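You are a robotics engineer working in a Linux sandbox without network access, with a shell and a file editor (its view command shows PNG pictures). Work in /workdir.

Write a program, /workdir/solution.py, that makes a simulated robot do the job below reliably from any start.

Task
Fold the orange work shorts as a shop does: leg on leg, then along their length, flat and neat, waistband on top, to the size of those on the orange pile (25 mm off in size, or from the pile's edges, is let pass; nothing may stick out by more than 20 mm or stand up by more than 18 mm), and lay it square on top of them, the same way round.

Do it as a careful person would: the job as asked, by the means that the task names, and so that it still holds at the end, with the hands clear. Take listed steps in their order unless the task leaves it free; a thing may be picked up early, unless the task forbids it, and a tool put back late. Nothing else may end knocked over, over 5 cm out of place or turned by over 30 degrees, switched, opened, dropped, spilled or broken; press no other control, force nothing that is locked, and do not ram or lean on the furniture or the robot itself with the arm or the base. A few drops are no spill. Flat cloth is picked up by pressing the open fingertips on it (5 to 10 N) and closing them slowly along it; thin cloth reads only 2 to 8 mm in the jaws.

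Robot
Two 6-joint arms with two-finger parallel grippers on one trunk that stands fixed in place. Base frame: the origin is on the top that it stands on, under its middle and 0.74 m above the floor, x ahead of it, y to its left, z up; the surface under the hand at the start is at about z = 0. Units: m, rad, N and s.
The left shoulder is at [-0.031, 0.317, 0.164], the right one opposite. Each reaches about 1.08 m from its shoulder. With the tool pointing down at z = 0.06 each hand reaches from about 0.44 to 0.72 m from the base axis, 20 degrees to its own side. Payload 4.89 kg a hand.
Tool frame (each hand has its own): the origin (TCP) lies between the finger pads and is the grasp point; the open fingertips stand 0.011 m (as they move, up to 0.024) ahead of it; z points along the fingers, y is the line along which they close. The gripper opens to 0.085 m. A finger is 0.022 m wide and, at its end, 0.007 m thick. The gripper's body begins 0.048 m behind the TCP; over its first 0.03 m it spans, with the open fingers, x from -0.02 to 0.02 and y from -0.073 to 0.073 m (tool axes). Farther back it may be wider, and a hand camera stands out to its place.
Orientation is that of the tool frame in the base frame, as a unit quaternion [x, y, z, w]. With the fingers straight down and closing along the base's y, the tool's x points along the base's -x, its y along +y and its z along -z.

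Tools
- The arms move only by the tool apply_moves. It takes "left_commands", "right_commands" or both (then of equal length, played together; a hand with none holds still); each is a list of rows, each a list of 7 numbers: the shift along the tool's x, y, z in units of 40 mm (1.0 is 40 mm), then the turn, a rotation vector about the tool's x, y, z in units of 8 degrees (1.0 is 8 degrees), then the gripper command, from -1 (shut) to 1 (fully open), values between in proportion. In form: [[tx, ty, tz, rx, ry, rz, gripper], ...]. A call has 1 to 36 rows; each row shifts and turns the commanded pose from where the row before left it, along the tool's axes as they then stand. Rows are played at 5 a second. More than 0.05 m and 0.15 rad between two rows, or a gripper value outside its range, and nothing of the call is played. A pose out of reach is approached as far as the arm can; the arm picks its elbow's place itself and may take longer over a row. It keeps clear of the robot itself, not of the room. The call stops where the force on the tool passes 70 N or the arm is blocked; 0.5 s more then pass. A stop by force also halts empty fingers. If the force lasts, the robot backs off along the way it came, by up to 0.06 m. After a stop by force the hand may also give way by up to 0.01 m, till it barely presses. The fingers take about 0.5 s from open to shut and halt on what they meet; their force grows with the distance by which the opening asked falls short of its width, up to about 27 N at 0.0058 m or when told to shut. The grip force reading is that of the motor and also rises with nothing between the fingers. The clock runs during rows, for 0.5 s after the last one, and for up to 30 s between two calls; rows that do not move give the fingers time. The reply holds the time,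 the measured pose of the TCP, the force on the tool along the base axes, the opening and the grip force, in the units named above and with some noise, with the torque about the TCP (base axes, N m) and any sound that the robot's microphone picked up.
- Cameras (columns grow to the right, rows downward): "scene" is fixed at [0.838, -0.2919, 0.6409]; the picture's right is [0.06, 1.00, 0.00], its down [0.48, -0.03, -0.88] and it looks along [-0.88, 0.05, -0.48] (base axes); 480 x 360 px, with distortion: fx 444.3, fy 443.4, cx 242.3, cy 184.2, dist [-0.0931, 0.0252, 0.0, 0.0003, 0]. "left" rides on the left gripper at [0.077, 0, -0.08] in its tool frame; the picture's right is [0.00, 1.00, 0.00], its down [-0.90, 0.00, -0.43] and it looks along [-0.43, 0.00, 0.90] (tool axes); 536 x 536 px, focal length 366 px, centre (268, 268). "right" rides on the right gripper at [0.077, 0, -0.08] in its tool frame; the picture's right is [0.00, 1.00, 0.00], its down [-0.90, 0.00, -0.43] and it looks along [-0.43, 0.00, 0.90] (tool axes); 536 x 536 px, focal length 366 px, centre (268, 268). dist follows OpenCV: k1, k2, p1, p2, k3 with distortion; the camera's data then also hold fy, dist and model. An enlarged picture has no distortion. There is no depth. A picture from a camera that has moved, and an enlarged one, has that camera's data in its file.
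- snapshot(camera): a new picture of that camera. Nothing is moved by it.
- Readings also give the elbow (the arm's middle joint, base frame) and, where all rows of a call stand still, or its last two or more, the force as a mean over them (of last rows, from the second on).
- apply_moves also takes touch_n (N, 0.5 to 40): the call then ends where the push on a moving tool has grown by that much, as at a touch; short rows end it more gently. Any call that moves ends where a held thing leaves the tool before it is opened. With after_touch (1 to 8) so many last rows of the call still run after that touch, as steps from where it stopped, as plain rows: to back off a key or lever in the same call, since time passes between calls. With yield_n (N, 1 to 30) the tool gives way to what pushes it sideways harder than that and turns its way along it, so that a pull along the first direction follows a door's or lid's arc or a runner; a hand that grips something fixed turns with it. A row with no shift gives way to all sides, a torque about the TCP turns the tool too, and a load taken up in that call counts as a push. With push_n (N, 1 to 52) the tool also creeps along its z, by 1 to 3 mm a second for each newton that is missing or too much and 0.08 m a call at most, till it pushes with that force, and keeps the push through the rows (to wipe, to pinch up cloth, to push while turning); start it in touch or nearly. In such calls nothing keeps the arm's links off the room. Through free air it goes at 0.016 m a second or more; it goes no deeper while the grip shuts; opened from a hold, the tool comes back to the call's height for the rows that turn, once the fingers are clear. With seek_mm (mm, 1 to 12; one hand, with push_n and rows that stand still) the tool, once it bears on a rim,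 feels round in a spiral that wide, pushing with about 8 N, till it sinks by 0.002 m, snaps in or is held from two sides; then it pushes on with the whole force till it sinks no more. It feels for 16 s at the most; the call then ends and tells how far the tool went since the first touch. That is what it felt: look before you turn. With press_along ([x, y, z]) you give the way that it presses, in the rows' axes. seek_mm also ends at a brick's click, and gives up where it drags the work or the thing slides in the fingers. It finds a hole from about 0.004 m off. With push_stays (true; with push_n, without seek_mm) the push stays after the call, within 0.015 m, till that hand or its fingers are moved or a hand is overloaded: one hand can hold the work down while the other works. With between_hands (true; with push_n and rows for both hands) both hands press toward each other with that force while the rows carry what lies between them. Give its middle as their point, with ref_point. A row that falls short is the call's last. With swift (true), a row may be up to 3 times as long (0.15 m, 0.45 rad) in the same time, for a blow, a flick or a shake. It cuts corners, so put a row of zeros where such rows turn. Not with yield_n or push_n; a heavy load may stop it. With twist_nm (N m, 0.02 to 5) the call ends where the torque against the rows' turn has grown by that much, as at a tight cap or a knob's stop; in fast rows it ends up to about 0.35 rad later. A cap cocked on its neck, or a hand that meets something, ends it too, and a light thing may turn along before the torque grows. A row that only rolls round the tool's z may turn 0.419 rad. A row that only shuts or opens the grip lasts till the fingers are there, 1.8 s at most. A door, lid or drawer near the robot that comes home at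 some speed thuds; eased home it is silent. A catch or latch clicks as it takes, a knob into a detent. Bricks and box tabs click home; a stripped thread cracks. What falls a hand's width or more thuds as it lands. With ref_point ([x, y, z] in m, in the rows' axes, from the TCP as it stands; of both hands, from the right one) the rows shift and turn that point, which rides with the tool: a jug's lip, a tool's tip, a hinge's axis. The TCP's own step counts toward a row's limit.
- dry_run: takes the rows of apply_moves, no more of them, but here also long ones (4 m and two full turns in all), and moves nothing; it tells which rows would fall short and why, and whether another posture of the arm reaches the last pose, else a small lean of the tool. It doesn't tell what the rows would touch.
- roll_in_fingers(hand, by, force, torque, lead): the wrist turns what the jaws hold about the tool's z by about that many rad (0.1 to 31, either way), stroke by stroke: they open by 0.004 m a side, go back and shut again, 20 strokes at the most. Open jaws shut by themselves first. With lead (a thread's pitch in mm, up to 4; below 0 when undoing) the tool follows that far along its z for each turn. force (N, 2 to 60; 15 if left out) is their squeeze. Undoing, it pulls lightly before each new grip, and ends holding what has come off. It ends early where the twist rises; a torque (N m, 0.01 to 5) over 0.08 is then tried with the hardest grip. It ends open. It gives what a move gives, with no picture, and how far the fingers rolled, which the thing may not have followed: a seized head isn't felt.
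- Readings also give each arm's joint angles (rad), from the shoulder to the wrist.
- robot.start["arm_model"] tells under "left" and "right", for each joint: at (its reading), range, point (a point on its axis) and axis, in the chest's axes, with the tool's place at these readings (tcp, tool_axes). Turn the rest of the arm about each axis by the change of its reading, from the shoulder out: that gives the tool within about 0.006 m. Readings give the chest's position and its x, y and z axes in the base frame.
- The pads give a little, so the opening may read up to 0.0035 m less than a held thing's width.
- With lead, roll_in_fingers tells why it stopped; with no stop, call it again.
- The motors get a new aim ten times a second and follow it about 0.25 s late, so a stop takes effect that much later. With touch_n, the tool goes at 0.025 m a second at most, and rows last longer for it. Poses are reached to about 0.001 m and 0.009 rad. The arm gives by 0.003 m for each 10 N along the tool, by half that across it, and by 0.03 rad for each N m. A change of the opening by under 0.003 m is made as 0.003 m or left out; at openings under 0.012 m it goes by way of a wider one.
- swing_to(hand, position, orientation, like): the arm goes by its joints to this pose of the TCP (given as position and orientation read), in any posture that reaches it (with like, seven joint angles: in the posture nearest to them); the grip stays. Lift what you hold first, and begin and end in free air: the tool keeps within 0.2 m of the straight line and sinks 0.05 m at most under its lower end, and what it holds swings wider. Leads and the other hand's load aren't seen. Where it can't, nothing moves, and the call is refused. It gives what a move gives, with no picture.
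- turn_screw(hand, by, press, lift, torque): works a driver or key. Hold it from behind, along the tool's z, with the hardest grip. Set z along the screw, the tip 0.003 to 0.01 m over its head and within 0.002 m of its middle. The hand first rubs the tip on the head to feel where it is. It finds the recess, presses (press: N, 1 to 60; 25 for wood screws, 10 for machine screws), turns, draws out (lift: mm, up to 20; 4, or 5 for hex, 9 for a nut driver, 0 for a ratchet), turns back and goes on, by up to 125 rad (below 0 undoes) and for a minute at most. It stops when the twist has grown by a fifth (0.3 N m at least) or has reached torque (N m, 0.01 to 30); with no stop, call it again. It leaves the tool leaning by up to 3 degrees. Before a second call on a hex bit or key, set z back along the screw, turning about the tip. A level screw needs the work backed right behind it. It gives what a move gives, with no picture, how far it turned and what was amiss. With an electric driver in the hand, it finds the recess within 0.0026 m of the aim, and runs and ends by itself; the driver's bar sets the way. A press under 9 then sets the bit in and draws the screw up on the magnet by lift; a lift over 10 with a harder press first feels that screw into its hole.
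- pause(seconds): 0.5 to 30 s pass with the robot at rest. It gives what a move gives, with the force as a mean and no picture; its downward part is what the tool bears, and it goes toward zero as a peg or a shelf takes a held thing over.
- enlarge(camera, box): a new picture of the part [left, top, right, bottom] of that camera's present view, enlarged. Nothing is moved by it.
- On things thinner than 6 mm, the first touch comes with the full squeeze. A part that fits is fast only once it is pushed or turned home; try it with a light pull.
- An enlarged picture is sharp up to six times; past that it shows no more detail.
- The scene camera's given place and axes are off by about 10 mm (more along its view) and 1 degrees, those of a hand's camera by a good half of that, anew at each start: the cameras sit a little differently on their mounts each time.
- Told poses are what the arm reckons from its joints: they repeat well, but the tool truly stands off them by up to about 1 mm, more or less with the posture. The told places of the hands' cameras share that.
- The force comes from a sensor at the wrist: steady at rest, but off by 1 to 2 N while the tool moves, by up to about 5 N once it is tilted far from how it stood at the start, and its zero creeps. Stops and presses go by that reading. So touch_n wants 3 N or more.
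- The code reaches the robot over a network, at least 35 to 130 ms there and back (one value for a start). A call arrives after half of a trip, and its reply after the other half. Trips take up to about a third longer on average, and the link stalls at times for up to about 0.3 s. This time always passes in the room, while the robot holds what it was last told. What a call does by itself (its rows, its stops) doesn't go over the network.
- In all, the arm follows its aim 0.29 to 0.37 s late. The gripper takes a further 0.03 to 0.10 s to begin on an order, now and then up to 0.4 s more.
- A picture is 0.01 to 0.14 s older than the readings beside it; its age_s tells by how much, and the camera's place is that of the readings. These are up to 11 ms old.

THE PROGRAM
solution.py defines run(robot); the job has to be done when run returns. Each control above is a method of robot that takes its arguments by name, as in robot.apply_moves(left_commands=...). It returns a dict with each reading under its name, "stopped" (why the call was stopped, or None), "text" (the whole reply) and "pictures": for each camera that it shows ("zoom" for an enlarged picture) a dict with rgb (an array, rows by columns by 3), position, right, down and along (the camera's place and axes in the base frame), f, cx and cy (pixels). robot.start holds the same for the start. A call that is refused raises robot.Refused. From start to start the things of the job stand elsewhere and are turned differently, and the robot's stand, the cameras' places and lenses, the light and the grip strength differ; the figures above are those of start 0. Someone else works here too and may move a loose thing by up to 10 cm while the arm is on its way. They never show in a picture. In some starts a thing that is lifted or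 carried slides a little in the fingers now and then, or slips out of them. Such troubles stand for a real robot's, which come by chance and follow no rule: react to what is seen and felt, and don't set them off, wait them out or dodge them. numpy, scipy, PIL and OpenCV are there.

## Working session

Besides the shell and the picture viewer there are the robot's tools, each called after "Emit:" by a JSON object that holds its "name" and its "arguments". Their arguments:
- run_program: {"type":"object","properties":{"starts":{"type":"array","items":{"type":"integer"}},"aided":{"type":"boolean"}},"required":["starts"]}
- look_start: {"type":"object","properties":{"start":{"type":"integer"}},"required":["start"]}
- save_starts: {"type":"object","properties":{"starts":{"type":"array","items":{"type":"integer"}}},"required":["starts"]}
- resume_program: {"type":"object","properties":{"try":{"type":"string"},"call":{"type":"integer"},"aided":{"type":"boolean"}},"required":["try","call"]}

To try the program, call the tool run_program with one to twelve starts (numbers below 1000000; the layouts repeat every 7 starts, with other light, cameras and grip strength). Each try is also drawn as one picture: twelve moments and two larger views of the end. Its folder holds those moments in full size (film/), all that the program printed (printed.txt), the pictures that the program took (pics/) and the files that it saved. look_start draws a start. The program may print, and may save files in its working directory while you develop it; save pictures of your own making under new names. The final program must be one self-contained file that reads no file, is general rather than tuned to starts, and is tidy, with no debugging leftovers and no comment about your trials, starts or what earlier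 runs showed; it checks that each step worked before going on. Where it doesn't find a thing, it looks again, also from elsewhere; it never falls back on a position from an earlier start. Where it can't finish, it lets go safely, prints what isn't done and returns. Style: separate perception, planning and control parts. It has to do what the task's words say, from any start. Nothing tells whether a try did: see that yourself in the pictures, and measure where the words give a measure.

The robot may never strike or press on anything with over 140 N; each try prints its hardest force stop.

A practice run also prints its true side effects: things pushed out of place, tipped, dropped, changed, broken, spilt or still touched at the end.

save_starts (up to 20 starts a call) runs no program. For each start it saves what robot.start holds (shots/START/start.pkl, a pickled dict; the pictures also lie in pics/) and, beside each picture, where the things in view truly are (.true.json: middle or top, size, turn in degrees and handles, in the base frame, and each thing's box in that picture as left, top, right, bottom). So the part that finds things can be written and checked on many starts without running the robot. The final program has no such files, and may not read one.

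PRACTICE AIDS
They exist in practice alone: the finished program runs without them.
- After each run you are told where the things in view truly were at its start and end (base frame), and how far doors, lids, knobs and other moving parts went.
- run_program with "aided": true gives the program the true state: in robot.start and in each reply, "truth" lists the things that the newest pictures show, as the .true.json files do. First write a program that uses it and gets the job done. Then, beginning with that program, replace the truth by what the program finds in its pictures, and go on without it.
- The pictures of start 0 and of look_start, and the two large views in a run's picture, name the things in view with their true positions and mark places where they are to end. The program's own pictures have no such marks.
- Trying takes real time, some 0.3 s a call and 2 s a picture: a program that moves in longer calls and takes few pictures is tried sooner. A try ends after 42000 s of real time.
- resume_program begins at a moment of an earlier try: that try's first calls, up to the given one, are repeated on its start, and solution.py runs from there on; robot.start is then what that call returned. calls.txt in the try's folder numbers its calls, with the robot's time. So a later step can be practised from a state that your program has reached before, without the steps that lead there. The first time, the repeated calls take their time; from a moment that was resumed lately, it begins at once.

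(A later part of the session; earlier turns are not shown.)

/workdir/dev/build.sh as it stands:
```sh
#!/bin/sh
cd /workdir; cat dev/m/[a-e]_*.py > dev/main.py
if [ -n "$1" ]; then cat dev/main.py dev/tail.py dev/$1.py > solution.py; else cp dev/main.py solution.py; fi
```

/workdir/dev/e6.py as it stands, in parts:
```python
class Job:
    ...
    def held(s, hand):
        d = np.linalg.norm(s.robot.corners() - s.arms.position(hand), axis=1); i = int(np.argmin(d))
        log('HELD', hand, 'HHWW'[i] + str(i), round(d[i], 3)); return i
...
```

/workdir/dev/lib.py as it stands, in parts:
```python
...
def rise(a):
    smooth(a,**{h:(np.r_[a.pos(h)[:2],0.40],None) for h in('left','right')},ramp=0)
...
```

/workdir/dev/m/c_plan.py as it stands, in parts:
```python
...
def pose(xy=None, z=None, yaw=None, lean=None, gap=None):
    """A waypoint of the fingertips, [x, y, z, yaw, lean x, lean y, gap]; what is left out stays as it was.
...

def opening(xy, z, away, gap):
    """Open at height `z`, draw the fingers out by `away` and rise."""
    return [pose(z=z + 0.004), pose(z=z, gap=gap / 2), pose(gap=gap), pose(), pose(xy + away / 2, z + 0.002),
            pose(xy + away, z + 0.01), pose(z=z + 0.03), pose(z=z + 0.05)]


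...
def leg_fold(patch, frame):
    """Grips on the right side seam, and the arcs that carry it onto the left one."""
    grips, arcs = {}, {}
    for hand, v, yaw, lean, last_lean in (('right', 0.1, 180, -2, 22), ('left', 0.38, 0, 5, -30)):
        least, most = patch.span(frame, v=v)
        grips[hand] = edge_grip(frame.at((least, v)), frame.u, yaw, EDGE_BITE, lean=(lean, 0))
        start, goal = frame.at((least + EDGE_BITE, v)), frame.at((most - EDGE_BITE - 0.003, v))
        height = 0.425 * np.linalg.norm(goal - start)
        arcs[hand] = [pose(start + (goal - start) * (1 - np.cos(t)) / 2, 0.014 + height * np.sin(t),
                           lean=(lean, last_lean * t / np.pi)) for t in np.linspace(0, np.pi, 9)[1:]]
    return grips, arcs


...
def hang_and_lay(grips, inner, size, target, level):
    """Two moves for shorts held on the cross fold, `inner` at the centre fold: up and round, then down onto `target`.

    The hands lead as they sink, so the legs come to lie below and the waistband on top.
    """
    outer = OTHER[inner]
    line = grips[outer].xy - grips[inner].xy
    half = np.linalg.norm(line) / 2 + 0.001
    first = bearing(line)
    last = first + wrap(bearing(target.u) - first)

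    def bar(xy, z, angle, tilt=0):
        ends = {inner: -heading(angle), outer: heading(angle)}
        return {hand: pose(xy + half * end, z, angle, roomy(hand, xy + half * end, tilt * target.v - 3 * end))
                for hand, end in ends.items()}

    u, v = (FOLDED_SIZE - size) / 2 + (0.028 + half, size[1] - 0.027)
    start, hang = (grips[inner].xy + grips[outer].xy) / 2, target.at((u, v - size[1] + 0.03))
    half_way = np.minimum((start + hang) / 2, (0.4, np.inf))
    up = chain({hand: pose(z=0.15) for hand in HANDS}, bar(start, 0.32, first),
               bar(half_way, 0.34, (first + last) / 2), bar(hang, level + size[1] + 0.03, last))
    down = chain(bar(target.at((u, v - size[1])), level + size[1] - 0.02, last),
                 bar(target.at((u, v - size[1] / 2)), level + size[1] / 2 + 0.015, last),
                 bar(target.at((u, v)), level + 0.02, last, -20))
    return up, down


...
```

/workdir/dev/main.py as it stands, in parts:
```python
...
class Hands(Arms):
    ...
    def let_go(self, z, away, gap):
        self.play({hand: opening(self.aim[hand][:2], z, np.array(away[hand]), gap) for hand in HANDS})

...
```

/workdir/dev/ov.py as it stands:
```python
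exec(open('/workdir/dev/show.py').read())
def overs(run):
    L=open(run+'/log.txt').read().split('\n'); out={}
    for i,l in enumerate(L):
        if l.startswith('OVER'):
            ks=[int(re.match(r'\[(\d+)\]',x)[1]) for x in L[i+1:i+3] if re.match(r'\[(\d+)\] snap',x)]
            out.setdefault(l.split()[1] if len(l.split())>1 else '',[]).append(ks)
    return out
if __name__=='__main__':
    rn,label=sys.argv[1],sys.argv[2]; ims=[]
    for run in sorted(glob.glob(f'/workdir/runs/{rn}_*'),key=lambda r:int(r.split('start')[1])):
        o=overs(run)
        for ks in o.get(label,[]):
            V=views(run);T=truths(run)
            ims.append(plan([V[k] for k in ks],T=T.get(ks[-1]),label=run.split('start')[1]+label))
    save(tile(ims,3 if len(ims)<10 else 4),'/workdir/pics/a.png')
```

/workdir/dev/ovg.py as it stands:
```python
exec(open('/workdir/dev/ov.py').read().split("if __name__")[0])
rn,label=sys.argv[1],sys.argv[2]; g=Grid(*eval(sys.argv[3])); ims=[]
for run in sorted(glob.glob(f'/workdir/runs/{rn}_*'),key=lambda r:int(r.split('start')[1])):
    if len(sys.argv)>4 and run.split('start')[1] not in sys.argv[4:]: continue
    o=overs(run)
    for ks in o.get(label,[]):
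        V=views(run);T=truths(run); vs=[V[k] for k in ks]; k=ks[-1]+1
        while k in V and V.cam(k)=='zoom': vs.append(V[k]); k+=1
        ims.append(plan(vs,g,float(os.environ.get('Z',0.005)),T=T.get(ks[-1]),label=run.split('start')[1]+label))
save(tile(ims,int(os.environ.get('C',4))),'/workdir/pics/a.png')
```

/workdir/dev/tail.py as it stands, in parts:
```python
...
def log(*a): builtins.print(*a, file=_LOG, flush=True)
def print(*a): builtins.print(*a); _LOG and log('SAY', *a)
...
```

```bash
cd /workdir; cat > dev/sub.py <<'E'
import glob
def sub(a,b):
    hits=[f for f in glob.glob('/workdir/dev/m/*.py') if a in open(f).read()]
    assert len(hits)==1 and open(hits[0]).read().count(a)==1,(hits,a)
    s=open(hits[0]).read(); open(hits[0],'w').write(s.replace(a,b))
E
python3 - <<'E'
exec(open('/workdir/dev/sub.py').read())
sub('''def opening(xy, z, away, gap):
    """Open at height `z`, draw the fingers out by `away` and rise."""
''','''def opening(held, z, away, gap):
    """From the waypoint `held`: open at height `z`, draw the fingers out by `away` and back off along them."""
    xy, back = held[:2], -np.tan(np.radians(held[4:6]))
''')
sub("pose(xy + away, z + 0.01), pose(z=z + 0.03), pose(z=z + 0.05)]","*(pose(xy + away + back * (rise - 0.01), z + rise) for rise in (0.01, 0.035, 0.06))]")
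sub("opening(self.aim[hand][:2], z,","opening(self.aim[hand], z,")
sub("('right', 0.1, 180, -2, 22)","('right', 0.1, 180, -5, 28)")
E
dev/build.sh v17; for a in "FA=3 FY=0.01" "FA=5 FY=0.02" "FA=-5 FY=-0.02"; do env WHO=1 ST=1 $a python3 dev/t11.py 2>&1 | grep -E '!!!!|^The' | cut -c1-150; done
```

```text
  !!!! {'pair': (0.028, 5)} ['run', 'run', 'do', 'fold_legs', 'let_go']
The shorts lie folded on the pile.
  !!!! {'l.wall': (0.012, 13)} ['do', 'fold_legs', 'pinch']
  !!!! {'pair': (0.024, 14)} ['do', 'fold_legs', 'carry']
  !!!! {'pair': (0.013, 5)} ['run', 'run', 'do', 'fold_legs', 'let_go']
  !!!! {'l.pole': (0.013, 7)} ['run', 'do', 'stack', 'lay', 'let_go']
  !!!! {'l.pole': (0.013, 0)} ['stack', 'overview', 'look_from']
The shorts lie folded on the pile.
  !!!! {'l.pole': (0.008, 7)} ['run', 'do', 'stack', 'lay', 'let_go']
  !!!! {'l.pole': (0.008, 0)} ['stack', 'overview', 'look_from']
The shorts lie folded on the pile.
```

```bash
cd /workdir; python3 - <<'E'
exec(open('/workdir/dev/sub.py').read())
sub("level + 0.02, last, -20))","level + 0.02, last, -13))")
E
dev/build.sh v17; for a in "FA=0" "FA=-5 FY=-0.02"; do env ST=1 $a python3 dev/t11.py 2>&1 | grep -E '!!!!|^The' | cut -c1-150; done
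```

```text
The shorts lie folded on the pile.
The shorts lie folded on the pile.
```

Emit:
{"name": "run_program", "arguments": {"starts": [84,85,86,87,88,89,90,91,92,93,94,95], "aided": true}}

```text
start 84: the program ran to its end; ended at 161 s after 99 calls; force stops 0; side effects: none; picture: runs/017_start84/film.png
truly, at the start (base frame, m): orange work shorts middle [0.077, -0.173, 0.03], its own corners (two of the hem, then the upper outer ends) [[0.02, -0.175, 0.001], [0.109, -0.068, 0.002], [0.053, -0.143, 0.029], [0.187, -0.122, 0.002]], the middle of its top edge [0.156, -0.108, 0.002], 22% lying open; folded orange shorts middle [0.207, -0.687, 0.024], turned -84.0 degrees; folded orange shorts middle [0.19, -0.699, 0.008], turned -86.0 degrees
truly, at the end (base frame, m): orange work shorts middle [0.179, -0.686, 0.043], its own corners (two of the hem, then the upper outer ends) [[0.236, -0.825, 0.033], [0.309, -0.835, 0.04], [0.329, -0.723, 0.041], [0.325, -0.695, 0.07]], the middle of its top edge [0.31, -0.541, 0.041], 31% lying open; folded orange shorts middle [0.21, -0.696, 0.024], turned -80.0 degrees
The shorts lie folded on the pile.

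start 85: the program ran to its end; ended at 174 s after 85 calls; force stops 2, the hardest at 76 N; side effects: none; picture: runs/017_start85/film.png
truly, at the start (base frame, m): orange work shorts middle [0.077, -0.173, 0.03], its own corners (two of the hem, then the upper outer ends) [[0.02, -0.175, 0.001], [0.109, -0.068, 0.002], [0.053, -0.143, 0.029], [0.187, -0.122, 0.002]], the middle of its top edge [0.156, -0.108, 0.002], 22% lying open
truly, at the end (base frame, m): orange work shorts middle [0.34, -0.008, 0.006], its own corners (two of the hem, then the upper outer ends) [[0.565, -0.241, 0.016], [0.552, 0.232, 0.016], [0.104, 0.169, 0.012], [0.108, -0.172, 0.006]], the middle of its top edge [0.111, -0.011, 0.002], 85% lying open
Taking the job up again: stopped in row 15 (right hand): the force on the tool passed its limit at 76 N (the readings are from after the stop); the commanded pose is now the measured one
Taking the job up again: stopped in row 15 (left hand): the force on the tool passed its limit at 73 N (the readings are from after the stop); the commanded pose is now the measured one
Not done: the shorts are not folded on the pile, because the shorts could not be laid flat in time.

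start 86: the program ran to its end; ended at 187 s after 118 calls; force stops 0; side effects: none; picture: runs/017_start86/film.png
truly, at the start (base frame, m): orange work shorts middle [0.077, -0.173, 0.03], its own corners (two of the hem, then the upper outer ends) [[0.02, -0.175, 0.001], [0.109, -0.068, 0.002], [0.053, -0.143, 0.029], [0.187, -0.122, 0.002]], the middle of its top edge [0.156, -0.108, 0.002], 22% lying open
truly, at the end (base frame, m): orange work shorts middle [0.379, 0.333, 0.036], its own corners (two of the hem, then the upper outer ends) [[0.318, 0.359, 0.001], [0.275, 0.273, 0.005], [0.386, 0.194, 0.004], [0.409, 0.228, 0.01]], the middle of its top edge [0.416, 0.318, 0.012], 16% lying open
Taking the job up again: the shorts do not lie square on the pile
Not done: the shorts are not folded on the pile, because the shorts could not be laid flat in time.

start 87: the program ran to its end; ended at 204 s after 94 calls; force stops 1, the hardest at 78 N; side effects: none; picture: runs/017_start87/film.png
truly, at the start (base frame, m): orange work shorts middle [0.077, -0.173, 0.03], its own corners (two of the hem, then the upper outer ends) [[0.02, -0.175, 0.001], [0.109, -0.068, 0.002], [0.053, -0.143, 0.029], [0.187, -0.122, 0.002]], the middle of its top edge [0.156, -0.108, 0.002], 22% lying open
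truly, at the end (base frame, m): orange work shorts middle [0.277, -0.002, 0.009], its own corners (two of the hem, then the upper outer ends) [[0.131, 0.298, 0.011], [0.24, -0.256, 0.015], [0.431, -0.133, 0.001], [0.484, 0.153, 0.007]], the middle of its top edge [0.485, -0.012, 0.004], 67% lying open
Taking the job up again: stopped in row 15 (left hand): the force on the tool passed its limit at 78 N (the readings are from after the stop); the commanded pose is now the measured one
Not done: the shorts are not folded on the pile, because the shorts could not be laid flat in time.

start 88: the program ran to its end; ended at 177 s after 89 calls; force stops 0; side effects: ws shorts on the floor; picture: runs/017_start88/film.png
truly, at the start (base frame, m): orange work shorts middle [0.077, -0.173, 0.03], its own corners (two of the hem, then the upper outer ends) [[0.02, -0.175, 0.001], [0.109, -0.068, 0.002], [0.053, -0.143, 0.029], [0.187, -0.122, 0.002]], the middle of its top edge [0.156, -0.108, 0.002], 22% lying open; folded orange shorts middle [0.206, -0.673, 0.024], turned -77.0 degrees; folded orange shorts middle [0.192, -0.682, 0.008], turned -79.0 degrees
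truly, at the end (base frame, m): 
Taking the job up again: the left hand fell short
Not done: the shorts are not folded on the pile, because the shorts are nowhere on the bench.

start 89: the program ran to its end; ended at 213 s after 125 calls; force stops 0; side effects: none; picture: runs/017_start89/film.png
truly, at the start (base frame, m): orange work shorts middle [0.077, -0.173, 0.03], its own corners (two of the hem, then the upper outer ends) [[0.02, -0.175, 0.001], [0.109, -0.068, 0.002], [0.053, -0.143, 0.029], [0.187, -0.122, 0.002]], the middle of its top edge [0.156, -0.108, 0.002], 22% lying open
truly, at the end (base frame, m): orange work shorts middle [0.382, 0.348, 0.033], its own corners (two of the hem, then the upper outer ends) [[0.336, 0.412, 0.002], [0.299, 0.276, 0.001], [0.387, 0.203, 0.004], [0.426, 0.224, 0.031]], the middle of its top edge [0.432, 0.288, 0.002], 20% lying open
Taking the job up again: the shorts do not lie square on the pile
Not done: the shorts are not folded on the pile, because the shorts could not be laid flat in time.

start 90: the program ran to its end; ended at 115 s after 68 calls; force stops 0; side effects: ws shorts on the floor; picture: runs/017_start90/film.png
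truly, at the start (base frame, m): orange work shorts middle [0.077, -0.173, 0.03], its own corners (two of the hem, then the upper outer ends) [[0.02, -0.175, 0.001], [0.109, -0.068, 0.002], [0.053, -0.143, 0.029], [0.187, -0.122, 0.002]], the middle of its top edge [0.156, -0.108, 0.002], 22% lying open
truly, at the end (base frame, m): orange work shorts middle [0.4, 0.573, -0.714], its own corners (two of the hem, then the upper outer ends) [[0.402, 0.765, -0.739], [0.253, 0.607, -0.725], [0.419, 0.53, -0.739], [0.332, 0.587, -0.739]], the middle of its top edge [0.495, 0.562, -0.739], 23% lying open
Taking the job up again: the cloth left the right hand
Taking the job up again: the left hand fell short
Not done: the shorts are not folded on the pile, because the shorts are nowhere on the bench.

start 91: the program ran to its end; ended at 190 s after 90 calls; force stops 0; side effects: none; picture: runs/017_start91/film.png
truly, at the start (base frame, m): orange work shorts middle [0.077, -0.173, 0.03], its own corners (two of the hem, then the upper outer ends) [[0.02, -0.175, 0.001], [0.109, -0.068, 0.002], [0.053, -0.143, 0.029], [0.187, -0.122, 0.002]], the middle of its top edge [0.156, -0.108, 0.002], 22% lying open; folded orange shorts middle [0.207, -0.687, 0.024], turned -84.0 degrees; folded orange shorts middle [0.19, -0.699, 0.008], turned -86.0 degrees
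truly, at the end (base frame, m): orange work shorts middle [0.213, -0.033, 0.015], its own corners (two of the hem, then the upper outer ends) [[0.47, -0.138, 0.007], [0.11, 0.273, 0.007], [0.1, -0.044, 0.01], [0.182, -0.286, 0.002]], the middle of its top edge [0.199, -0.162, 0.009], 47% lying open
Taking the job up again: the right hand fell short
Not done: the shorts are not folded on the pile, because the shorts could not be laid flat in time.

start 92: the program ran to its end; ended at 185 s after 108 calls; force stops 0; side effects: none; picture: runs/017_start92/film.png
truly, at the start (base frame, m): orange work shorts middle [0.077, -0.173, 0.03], its own corners (two of the hem, then the upper outer ends) [[0.02, -0.175, 0.001], [0.109, -0.068, 0.002], [0.053, -0.143, 0.029], [0.187, -0.122, 0.002]], the middle of its top edge [0.156, -0.108, 0.002], 22% lying open
truly, at the end (base frame, m): orange work shorts middle [0.05, -0.657, 0.044], its own corners (two of the hem, then the upper outer ends) [[0.111, -0.788, 0.034], [0.151, -0.816, 0.045], [0.204, -0.682, 0.042], [0.191, -0.669, 0.074]], the middle of its top edge [0.182, -0.508, 0.047], 30% lying open
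The shorts lie folded on the pile.

start 93: the program ran to its end; ended at 223 s after 126 calls; force stops 0; side effects: none; picture: runs/017_start93/film.png
truly, at the start (base frame, m): orange work shorts middle [0.077, -0.173, 0.03], its own corners (two of the hem, then the upper outer ends) [[0.02, -0.175, 0.001], [0.109, -0.068, 0.002], [0.053, -0.143, 0.029], [0.187, -0.122, 0.002]], the middle of its top edge [0.156, -0.108, 0.002], 22% lying open
truly, at the end (base frame, m): orange work shorts middle [0.105, -0.662, 0.043], its own corners (two of the hem, then the upper outer ends) [[0.187, -0.823, 0.038], [0.228, -0.783, 0.038], [0.258, -0.669, 0.04], [0.258, -0.669, 0.052]], the middle of its top edge [0.21, -0.497, 0.035], 31% lying open
The shorts lie folded on the pile.

start 94: the program ran to its end; ended at 182 s after 84 calls; force stops 0; side effects: none; picture: runs/017_start94/film.png
truly, at the start (base frame, m): orange work shorts middle [0.077, -0.173, 0.03], its own corners (two of the hem, then the upper outer ends) [[0.02, -0.175, 0.001], [0.109, -0.068, 0.002], [0.053, -0.143, 0.029], [0.187, -0.122, 0.002]], the middle of its top edge [0.156, -0.108, 0.002], 22% lying open
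truly, at the end (base frame, m): orange work shorts middle [0.342, -0.006, 0.005], its own corners (two of the hem, then the upper outer ends) [[0.566, -0.287, 0.01], [0.578, 0.277, 0.0], [0.102, 0.164, 0.01], [0.117, -0.177, 0.009]], the middle of its top edge [0.104, -0.007, 0.002], 92% lying open
Not done: the shorts are not folded on the pile, because the shorts could not be laid flat in time.

start 95: the program ran to its end; ended at 194 s after 91 calls; force stops 0; side effects: none; picture: runs/017_start95/film.png
truly, at the start (base frame, m): orange work shorts middle [0.077, -0.173, 0.03], its own corners (two of the hem, then the upper outer ends) [[0.02, -0.175, 0.001], [0.109, -0.068, 0.002], [0.053, -0.143, 0.029], [0.187, -0.122, 0.002]], the middle of its top edge [0.156, -0.108, 0.002], 22% lying open; folded orange shorts middle [0.206, -0.673, 0.024], turned -77.0 degrees; folded orange shorts middle [0.192, -0.682, 0.008], turned -79.0 degrees
truly, at the end (base frame, m): orange work shorts middle [0.33, 0.0, 0.007], its own corners (two of the hem, then the upper outer ends) [[0.557, -0.13, 0.013], [0.553, 0.265, 0.007], [0.105, 0.168, 0.014], [0.108, -0.181, 0.007]], the middle of its top edge [0.106, -0.012, 0.003], 75% lying open
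Taking the job up again: stopped in row 12 (left hand): the held thing left the tool; the commanded pose is now the measured one
Not done: the shorts are not folded on the pile, because the shorts could not be laid flat in time.
```

```bash
cd /workdir; cat > dev/ev.sh <<'E'
#!/bin/sh
r=$1; pat=${2:-'GRASP|TIP|SPAN|WAIST|FLAT|STRIP|PACKET|PLACED|SAY|CRASH'}; shift; shift
for d in $(ls -d /workdir/runs/${r}_* | sort -t t -k3 -n); do s=${d##*start}; if [ -n "$1" ]; then case " $* " in *" $s "*) ;; *) continue;; esac; fi; echo "== $s"; grep -E "^($pat)" $d/log.txt | sed -E 's/  */ /g; s/\[ /[/g; s/([0-9]\.[0-9]{3})[0-9]+/\1/g; s/(^|[^0-9])0\./\1./g' | cut -c1-${W:-150}; done
E
chmod +x dev/ev.sh; dev/ev.sh 017 'TIP|SPAN|WAIST|FLAT|SAY'
```

```text
== 84
WAIST None None
TIP [.439 -.157] right short L .50 H1 .007 H0 .187
TIP [.308 .131] left long L .71 H0 .011 W3 .101
SPAN .63
WAIST [.457 -.02 ] 180.0 None
SPAN .328
FLAT [.107 -.009] -.0 .015 lack [-.001 .007 .001 .015 .002 .012 . .012 .004 .007 -.01 .004] crotch .287 top .028 Wz [.009 .011]
SAY The shorts lie folded on the pile.
== 85
WAIST None None
TIP [.419 -.149] right short L .51 H1 .006 H0 .213
TIP [.405 .133] left long L .70 H0 .004 W3 .105
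SPAN .63
WAIST [.478 -.007] 179.6 None
SPAN .348
FLAT [.115 -.013] -.2 .083 lack [.016 -.001 .06 .012 .073 .003 .075 -.013 .083 . .074 .121] crotch .285 top .032 Wz [.008 .008]
WAIST [.115 -.013] -.1 .284
SPAN .357
FLAT [.107 -.005] .1 .075 lack [-.001 -.002 .048 .004 .061 .007 .065 .015 .075 .034 .069 .071] crotch .285 top .034 Wz [.008 .006]
WAIST [.106 -.004] .5 .285
SAY Taking the job up again: stopped in row 15 (right hand): the force on the tool passed its limit at 76 N (the readings are from after the stop); th
FLAT [.106 -.009] .8 .075 lack [.005 .005 .051 .001 .065 .003 .066 .011 .075 .03 .068 .07 ] crotch .288 top .034 Wz [.011 .005]
WAIST [.107 -.006] .6 .287
SPAN .353
FLAT [.109 .005] -.5 .074 lack [-.004 .013 .046 -. .062 .002 .064 .002 .074 .015 .07 .031] crotch .278 top .029 Wz [.011 .006]
WAIST [.108 .007] -.4 .277
SAY Taking the job up again: stopped in row 15 (left hand): the force on the tool passed its limit at 73 N (the readings are from after the stop); the
FLAT [.107 . ] .2 .075 lack [.002 .015 .049 .001 .064 .002 .068 . .075 .012 .069 .027] crotch .279 top .029 Wz [.012 .004]
WAIST [.107 .002] .2 .278
SPAN .353
FLAT [.108 -.009] 1.0 .025 lack [-.001 .001 .001 -.001 . .001 .003 .009 .01 .025 .031 .046] crotch .286 top .041 Wz [.012 .004]
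WAIST [.108 -.01 ] 1.1 .286
SPAN .353
SAY Not done: the shorts are not folded on the pile, because the shorts could not be laid flat in time.
== 86
WAIST None None
TIP [.417 -.149] right short L .51 H1 .007 H0 .224
TIP [.292 .15 ] left long L .70 H0 .025 W3 .091
SPAN .63
WAIST [.475 -. ] 182.3 .286
SPAN .323
FLAT [.105 -.008] .9 .009 lack [.001 .001 .003 .009 .003 .007 .004 .008 .005 .008 .005 .007] crotch .277 top .028 Wz [.009 .009]
SAY Taking the job up again: the shorts do not lie square on the pile
SAY Not done: the shorts are not folded on the pile, because the shorts could not be laid flat in time.
== 87
WAIST None None
TIP [.423 -.157] right short L .50 H1 .005 H0 .196
TIP [.315 .131] left long L .71 H0 .011 W3 .164
SPAN .63
FLAT [.039 .156] -39.7 inf lack [.246 -.006 .255 .003 .045 .002 -.065 -. .014 -.004 .099 .127] crotch .228 top .051 Wz [.009 .021]
WAIST [.486 -.006] 180.5 .290
SPAN .338
FLAT [.108 -.01 ] 1.9 .09 lack [-.001 .005 .049 .061 .069 .078 .083 .08 .081 .09 .064 .098] crotch .284 top .048 Wz [.014 .01 ]
WAIST [.108 -.012] 1.9 .283
SAY Taking the job up again: stopped in row 15 (left hand): the force on the tool passed its limit at 78 N (the readings are from after the stop); the
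FLAT [.108 -.008] 1.9 .092 lack [.001 .005 .044 .061 .065 .079 .079 .081 .077 .092 .066 .1 ] crotch .286 top .047 Wz [.011 .009]
WAIST [.108 -.011] 1.7 .286
SPAN .37
FLAT [.113 -.003] .5 .077 lack [-.001 -. .001 .053 .002 .07 .003 .071 .002 .077 -.008 .08 ] crotch .287 top .03 Wz [.021 .011]
WAIST [.112 -.003] -.3 .287
SPAN .361
FLAT [.108 -.001] 1.1 .093 lack [.001 .008 .002 .061 .002 .08 .003 .085 -.001 .093 -.012 .1 ] crotch .286 top .035 Wz [.023 .011]
WAIST [.107 -.001] .3 .287
SPAN .353
FLAT [.113 .003] .4 .094 lack [.001 .013 .002 .066 .001 .083 .002 .088 -.001 .094 -.011 .091] crotch .285 top .036 Wz [.029 .011]
WAIST [.116 -.008] 2.6 .282
SPAN .348
FLAT [.103 .003] -.9 .099 lack [.001 .017 .003 .073 .005 .091 -.006 .092 -.006 .099 -.017 .102] crotch .287 top .036 Wz [.029 .012]
WAIST [.103 .004] -1.2 .286
TIP [.427 -.323] right short L .34 H0 .007 W2 .103
TIP [.319 .135] left long L .71 H1 .003 W2 .129
SPAN .63
SAY Not done: the shorts are not folded on the pile, because the shorts could not be laid flat in time.
== 88
WAIST None None
TIP [.422 -.151] right short L .51 H1 .006 H0 .209
TIP [.343 .127] left long L .71 H0 .023 W3 .145
SPAN .63
WAIST [.484 -.007] 180.6 .287
SPAN .345
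FLAT [.101 -.015] -1.7 .085 lack [.022 . .077 .004 .085 .005 .081 .003 .082 .005 .07 . ] crotch .277 top .028 Wz [.011 .02 ]
WAIST [.101 -.023] 2.3 .276
SPAN .339
FLAT [.111 -.015] -1.8 .094 lack [.028 .001 .087 .005 .094 .003 .09 .003 .093 .001 .092 -.011] crotch .28 top .034 Wz [.014 .025]
WAIST [.111 -.012] -1.7 .279
SPAN .337
FLAT [.107 -.015] -.9 .093 lack [.024 -.003 .086 .006 .09 .006 .09 .005 .093 .002 .087 -.001] crotch .283 top .037 Wz [.016 .028]
WAIST [.107 -.012] -.1 .282
SPAN .33
FLAT [.106 -.017] .6 .094 lack [.029 .001 .09 .006 .094 .006 .089 .001 .088 .001 .09 .003] crotch .272 top .041 Wz [.015 .032]
WAIST [.106 -.017] 1.1 .271
TIP [.312 -.307] right short L .37 W3 .006 W2 .039
TIP [.437 .385] left long L .45 H1 .004 H0 .137
SAY Taking the job up again: the left hand fell short
SAY Not done: the shorts are not folded on the pile, because the shorts are nowhere on the bench.
== 89
WAIST None None
TIP [.396 -.145] right short L .52 H1 .008 H0 .222
TIP [.299 .137] left long L .71 H0 .008 W3 .091
SPAN .63
WAIST [.482 .016] 183.7 None
SPAN .343
FLAT [.108 -.021] -.6 .019 lack [.019 -.001 .014 .006 .01 .004 .003 .003 .009 .002 .027 .008] crotch .284 top .035 Wz [.006 .011]
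WAIST [.107 -.007] -.2 .284
SPAN .355
FLAT [.113 -.005] -.4 .005 lack [.005 .003 .002 .004 .001 .001 -.004 . -.002 -.001 .013 .021] crotch .285 top .037 Wz [.005 .009]
SAY Taking the job up again: the shorts do not lie square on the pile
SAY Not done: the shorts are not folded on the pile, because the shorts could not be laid flat in time.
== 90
WAIST None None
TIP [.428 -.159] right short L .50 H1 .006 H0 .189
TIP [.42 .127] left long L .71 H0 .008 W3 .132
SPAN .63
WAIST [.472 -.014] 179.4 None
SPAN .324
FLAT [.092 -.013] -3.1 .087 lack [.013 -.002 .079 .004 .087 .002 .083 . .086 -.001 .07 -.007] crotch .276 top .038 Wz [.008 .009]
WAIST [.091 -.012] -3.5 .276
SPAN .37
SAY Taking the job up again: the cloth left the right hand
WAIST None None
TIP [.414 .389] left short L .27 H0 .033 H1 .1
SAY Taking the job up again: the left hand fell short
SAY Not done: the shorts are not folded on the pile, because the shorts are nowhere on the bench.
== 91
WAIST None None
TIP [.423 -.159] right short L .50 H1 .003 H0 .185
TIP [.257 .143] left long L .71 H0 .008 W3 .154
SPAN .63
WAIST [.483 -.006] 181.7 .289
SPAN .345
FLAT [.112 -.001] .7 .081 lack [-. .013 .002 .058 .002 .072 -.001 .073 .002 .081 -.003 .071] crotch .284 top .038 Wz [.009 .009]
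WAIST [.112 -.002] .6 .284
SPAN .354
FLAT [.108 -.001] 1.2 .092 lack [.001 .006 .002 .062 .001 .078 .002 .084 . .092 -.005 .079] crotch .284 top .028 Wz [.012 .008]
WAIST [.109 -. ] .2 .283
SPAN .352
FLAT [.104 .001] .4 .083 lack [.006 .011 . .07 .001 .083 . .082 -.002 .081 -.01 .073] crotch .286 top .029 Wz [.012 .009]
WAIST [.104 -.001] .6 .286
SPAN .349
FLAT [.104 . ] -.5 .09 lack [.002 .013 -.001 .065 .005 .083 .003 .085 .003 .09 -.001 .083] crotch .28 top .028 Wz [.015 .014]
WAIST [.104 -.003] -.4 .279
TIP [.412 -.361] right short L .30 H0 .009 W2 .053
SAY Taking the job up again: the right hand fell short
WAIST None None
TIP [.464 -.177] right short L .49 H1 .013 H0 .121
TIP [.363 .194] left long L .65 W3 .009 H0 .047
SPAN .628
SAY Not done: the shorts are not folded on the pile, because the shorts could not be laid flat in time.
== 92
WAIST None None
TIP [.439 -.157] right short L .50 H1 .006 H0 .191
TIP [.282 .151] left long L .70 H0 .035 W3 .109
SPAN .63
WAIST [.462 -.016] 181.8 None
SPAN .325
FLAT [.102 .013] -.6 .027 lack [-.002 .027 .003 .021 .001 .015 .003 .009 .004 .009 -.002 .003] crotch .276 top .033 Wz [.009 .014]
WAIST [.097 -.02 ] 2.0 .281
SPAN .347
FLAT [.118 -.003] -3.3 .007 lack [.003 .007 -. .005 -.001 -.002 . -.005 .007 -.005 .042 .002] crotch .286 top .032 Wz [.01 .009]
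SAY The shorts lie folded on the pile.
== 93
WAIST None None
TIP [.426 -.159] right short L .50 H1 .008 H0 .2
TIP [.379 .141] left long L .70 H0 .006 W3 .103
SPAN .63
WAIST [.463 -.013] 177.1 None
SPAN .358
FLAT [.108 -.003] 1.6 .069 lack [.003 .004 .003 .051 .002 .064 -. .064 .004 .069 .431 .065] crotch .287 top .038 Wz [.017 .011]
WAIST [.108 -.002] 1.5 .286
SPAN .359
FLAT [.106 -.006] -.5 .064 lack [.004 -.003 .001 .047 . .058 .003 .059 .009 .064 .04 .062] crotch .288 top .03 Wz [.015 .009]
WAIST [.106 -.004] -.7 .287
SPAN .365
FLAT [.109 -.006] .2 .082 lack [.002 -.005 .001 .051 .002 .066 .004 .072 .009 .082 .033 .075] crotch .285 top .033 Wz [.016 .008]
WAIST [.108 -.005] -.5 .285
SPAN .364
FLAT [.103 -.003] -.8 .002 lack [-.002 -.004 -.004 .002 -.006 . -.005 -.001 .001 -.002 .021 .013] crotch .289 top .031 Wz [.011 .012]
SAY The shorts lie folded on the pile.
== 94
WAIST None None
TIP [.435 -.153] right short L .51 H1 .011 H0 .181
TIP [.38 .265] left long L .57 W3 .009 H0 .16
TIP [.343 -.191] right long L .65 H1 .005 H0 .275
SPAN .621
WAIST None None
TIP [.391 -.24 ] right short L .42 W2 .009 H1 .118
TIP [.299 .199] left long L .65 H0 .011 H1 .3
SPAN .628
WAIST None None
TIP [.314 -.375] right short L .31 W2 .003 H0 .144
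TIP [.305 .255] left long L .59 H0 .009 W3 .38
TIP [.472 -.185] right long L .66 H1 .012 W2 .225
SPAN .62
WAIST [.453 -.028] 176.6 None
SPAN .335
FLAT [.106 -.019] .6 .021 lack [.011 .002 .021 .004 .014 .002 .009 .001 .008 -.003 .01 -.005] crotch .284 top .026 Wz [.01 .022]
WAIST [.106 -.019] -.5 .284
SPAN .365
SAY Not done: the shorts are not folded on the pile, because the shorts could not be laid flat in time.
== 95
WAIST None None
TIP [.408 -.147] right short L .51 H1 .005 H0 .223
TIP [.433 .133] left long L .71 H0 .014 W3 .104
SPAN .63
WAIST None None
TIP [.373 -.157] right short L .50 H0 .009 H1 .065
SAY Taking the job up again: stopped in row 12 (left hand): the held thing left the tool; the commanded pose is now the measured one
WAIST None None
TIP [.396 -.185] right short L .47 H1 .01 W2 .251
TIP [.316 .137] left long L .71 H0 .009 W3 .105
SPAN .63
WAIST [.481 .008] 180.5 .286
SPAN .329
FLAT [.103 -.027] .8 .099 lack [.023 -. .079 .003 .089 .001 .09 -. .099 .02 .09 .068] crotch .283 top .041 Wz [.009 .017]
WAIST [.103 -.029] .9 .282
SPAN .348
FLAT [.109 . ] .0 .09 lack [.006 .009 .069 .001 .09 .004 .088 -.002 .09 .001 .119 .02 ] crotch .279 top .032 Wz [.006 .004]
WAIST [.109 .001] .0 .279
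SPAN .348
FLAT [.106 -.013] -.6 .105 lack [.02 -.001 .081 .003 .1 .004 .101 -.011 .105 -.01 .107 -.009] crotch .28 top .038 Wz [.007 .006]
WAIST [.106 -.011] -.7 .280
SPAN .346
SAY Not done: the shorts are not folded on the pile, because the shorts could not be laid flat in time.
```

```bash
cd /workdir; python3 dev/ovg.py 017 flat "0.04,0.62,-0.36,0.36,0.0025"; python3 -c "
import cv2; print(cv2.imread('/workdir/pics/a.png').shape)"; C=6 python3 dev/ovg.py 017 flat "0.04,0.62,-0.36,0.36,0.0025"
```

```text
(2088, 1152, 3)
```

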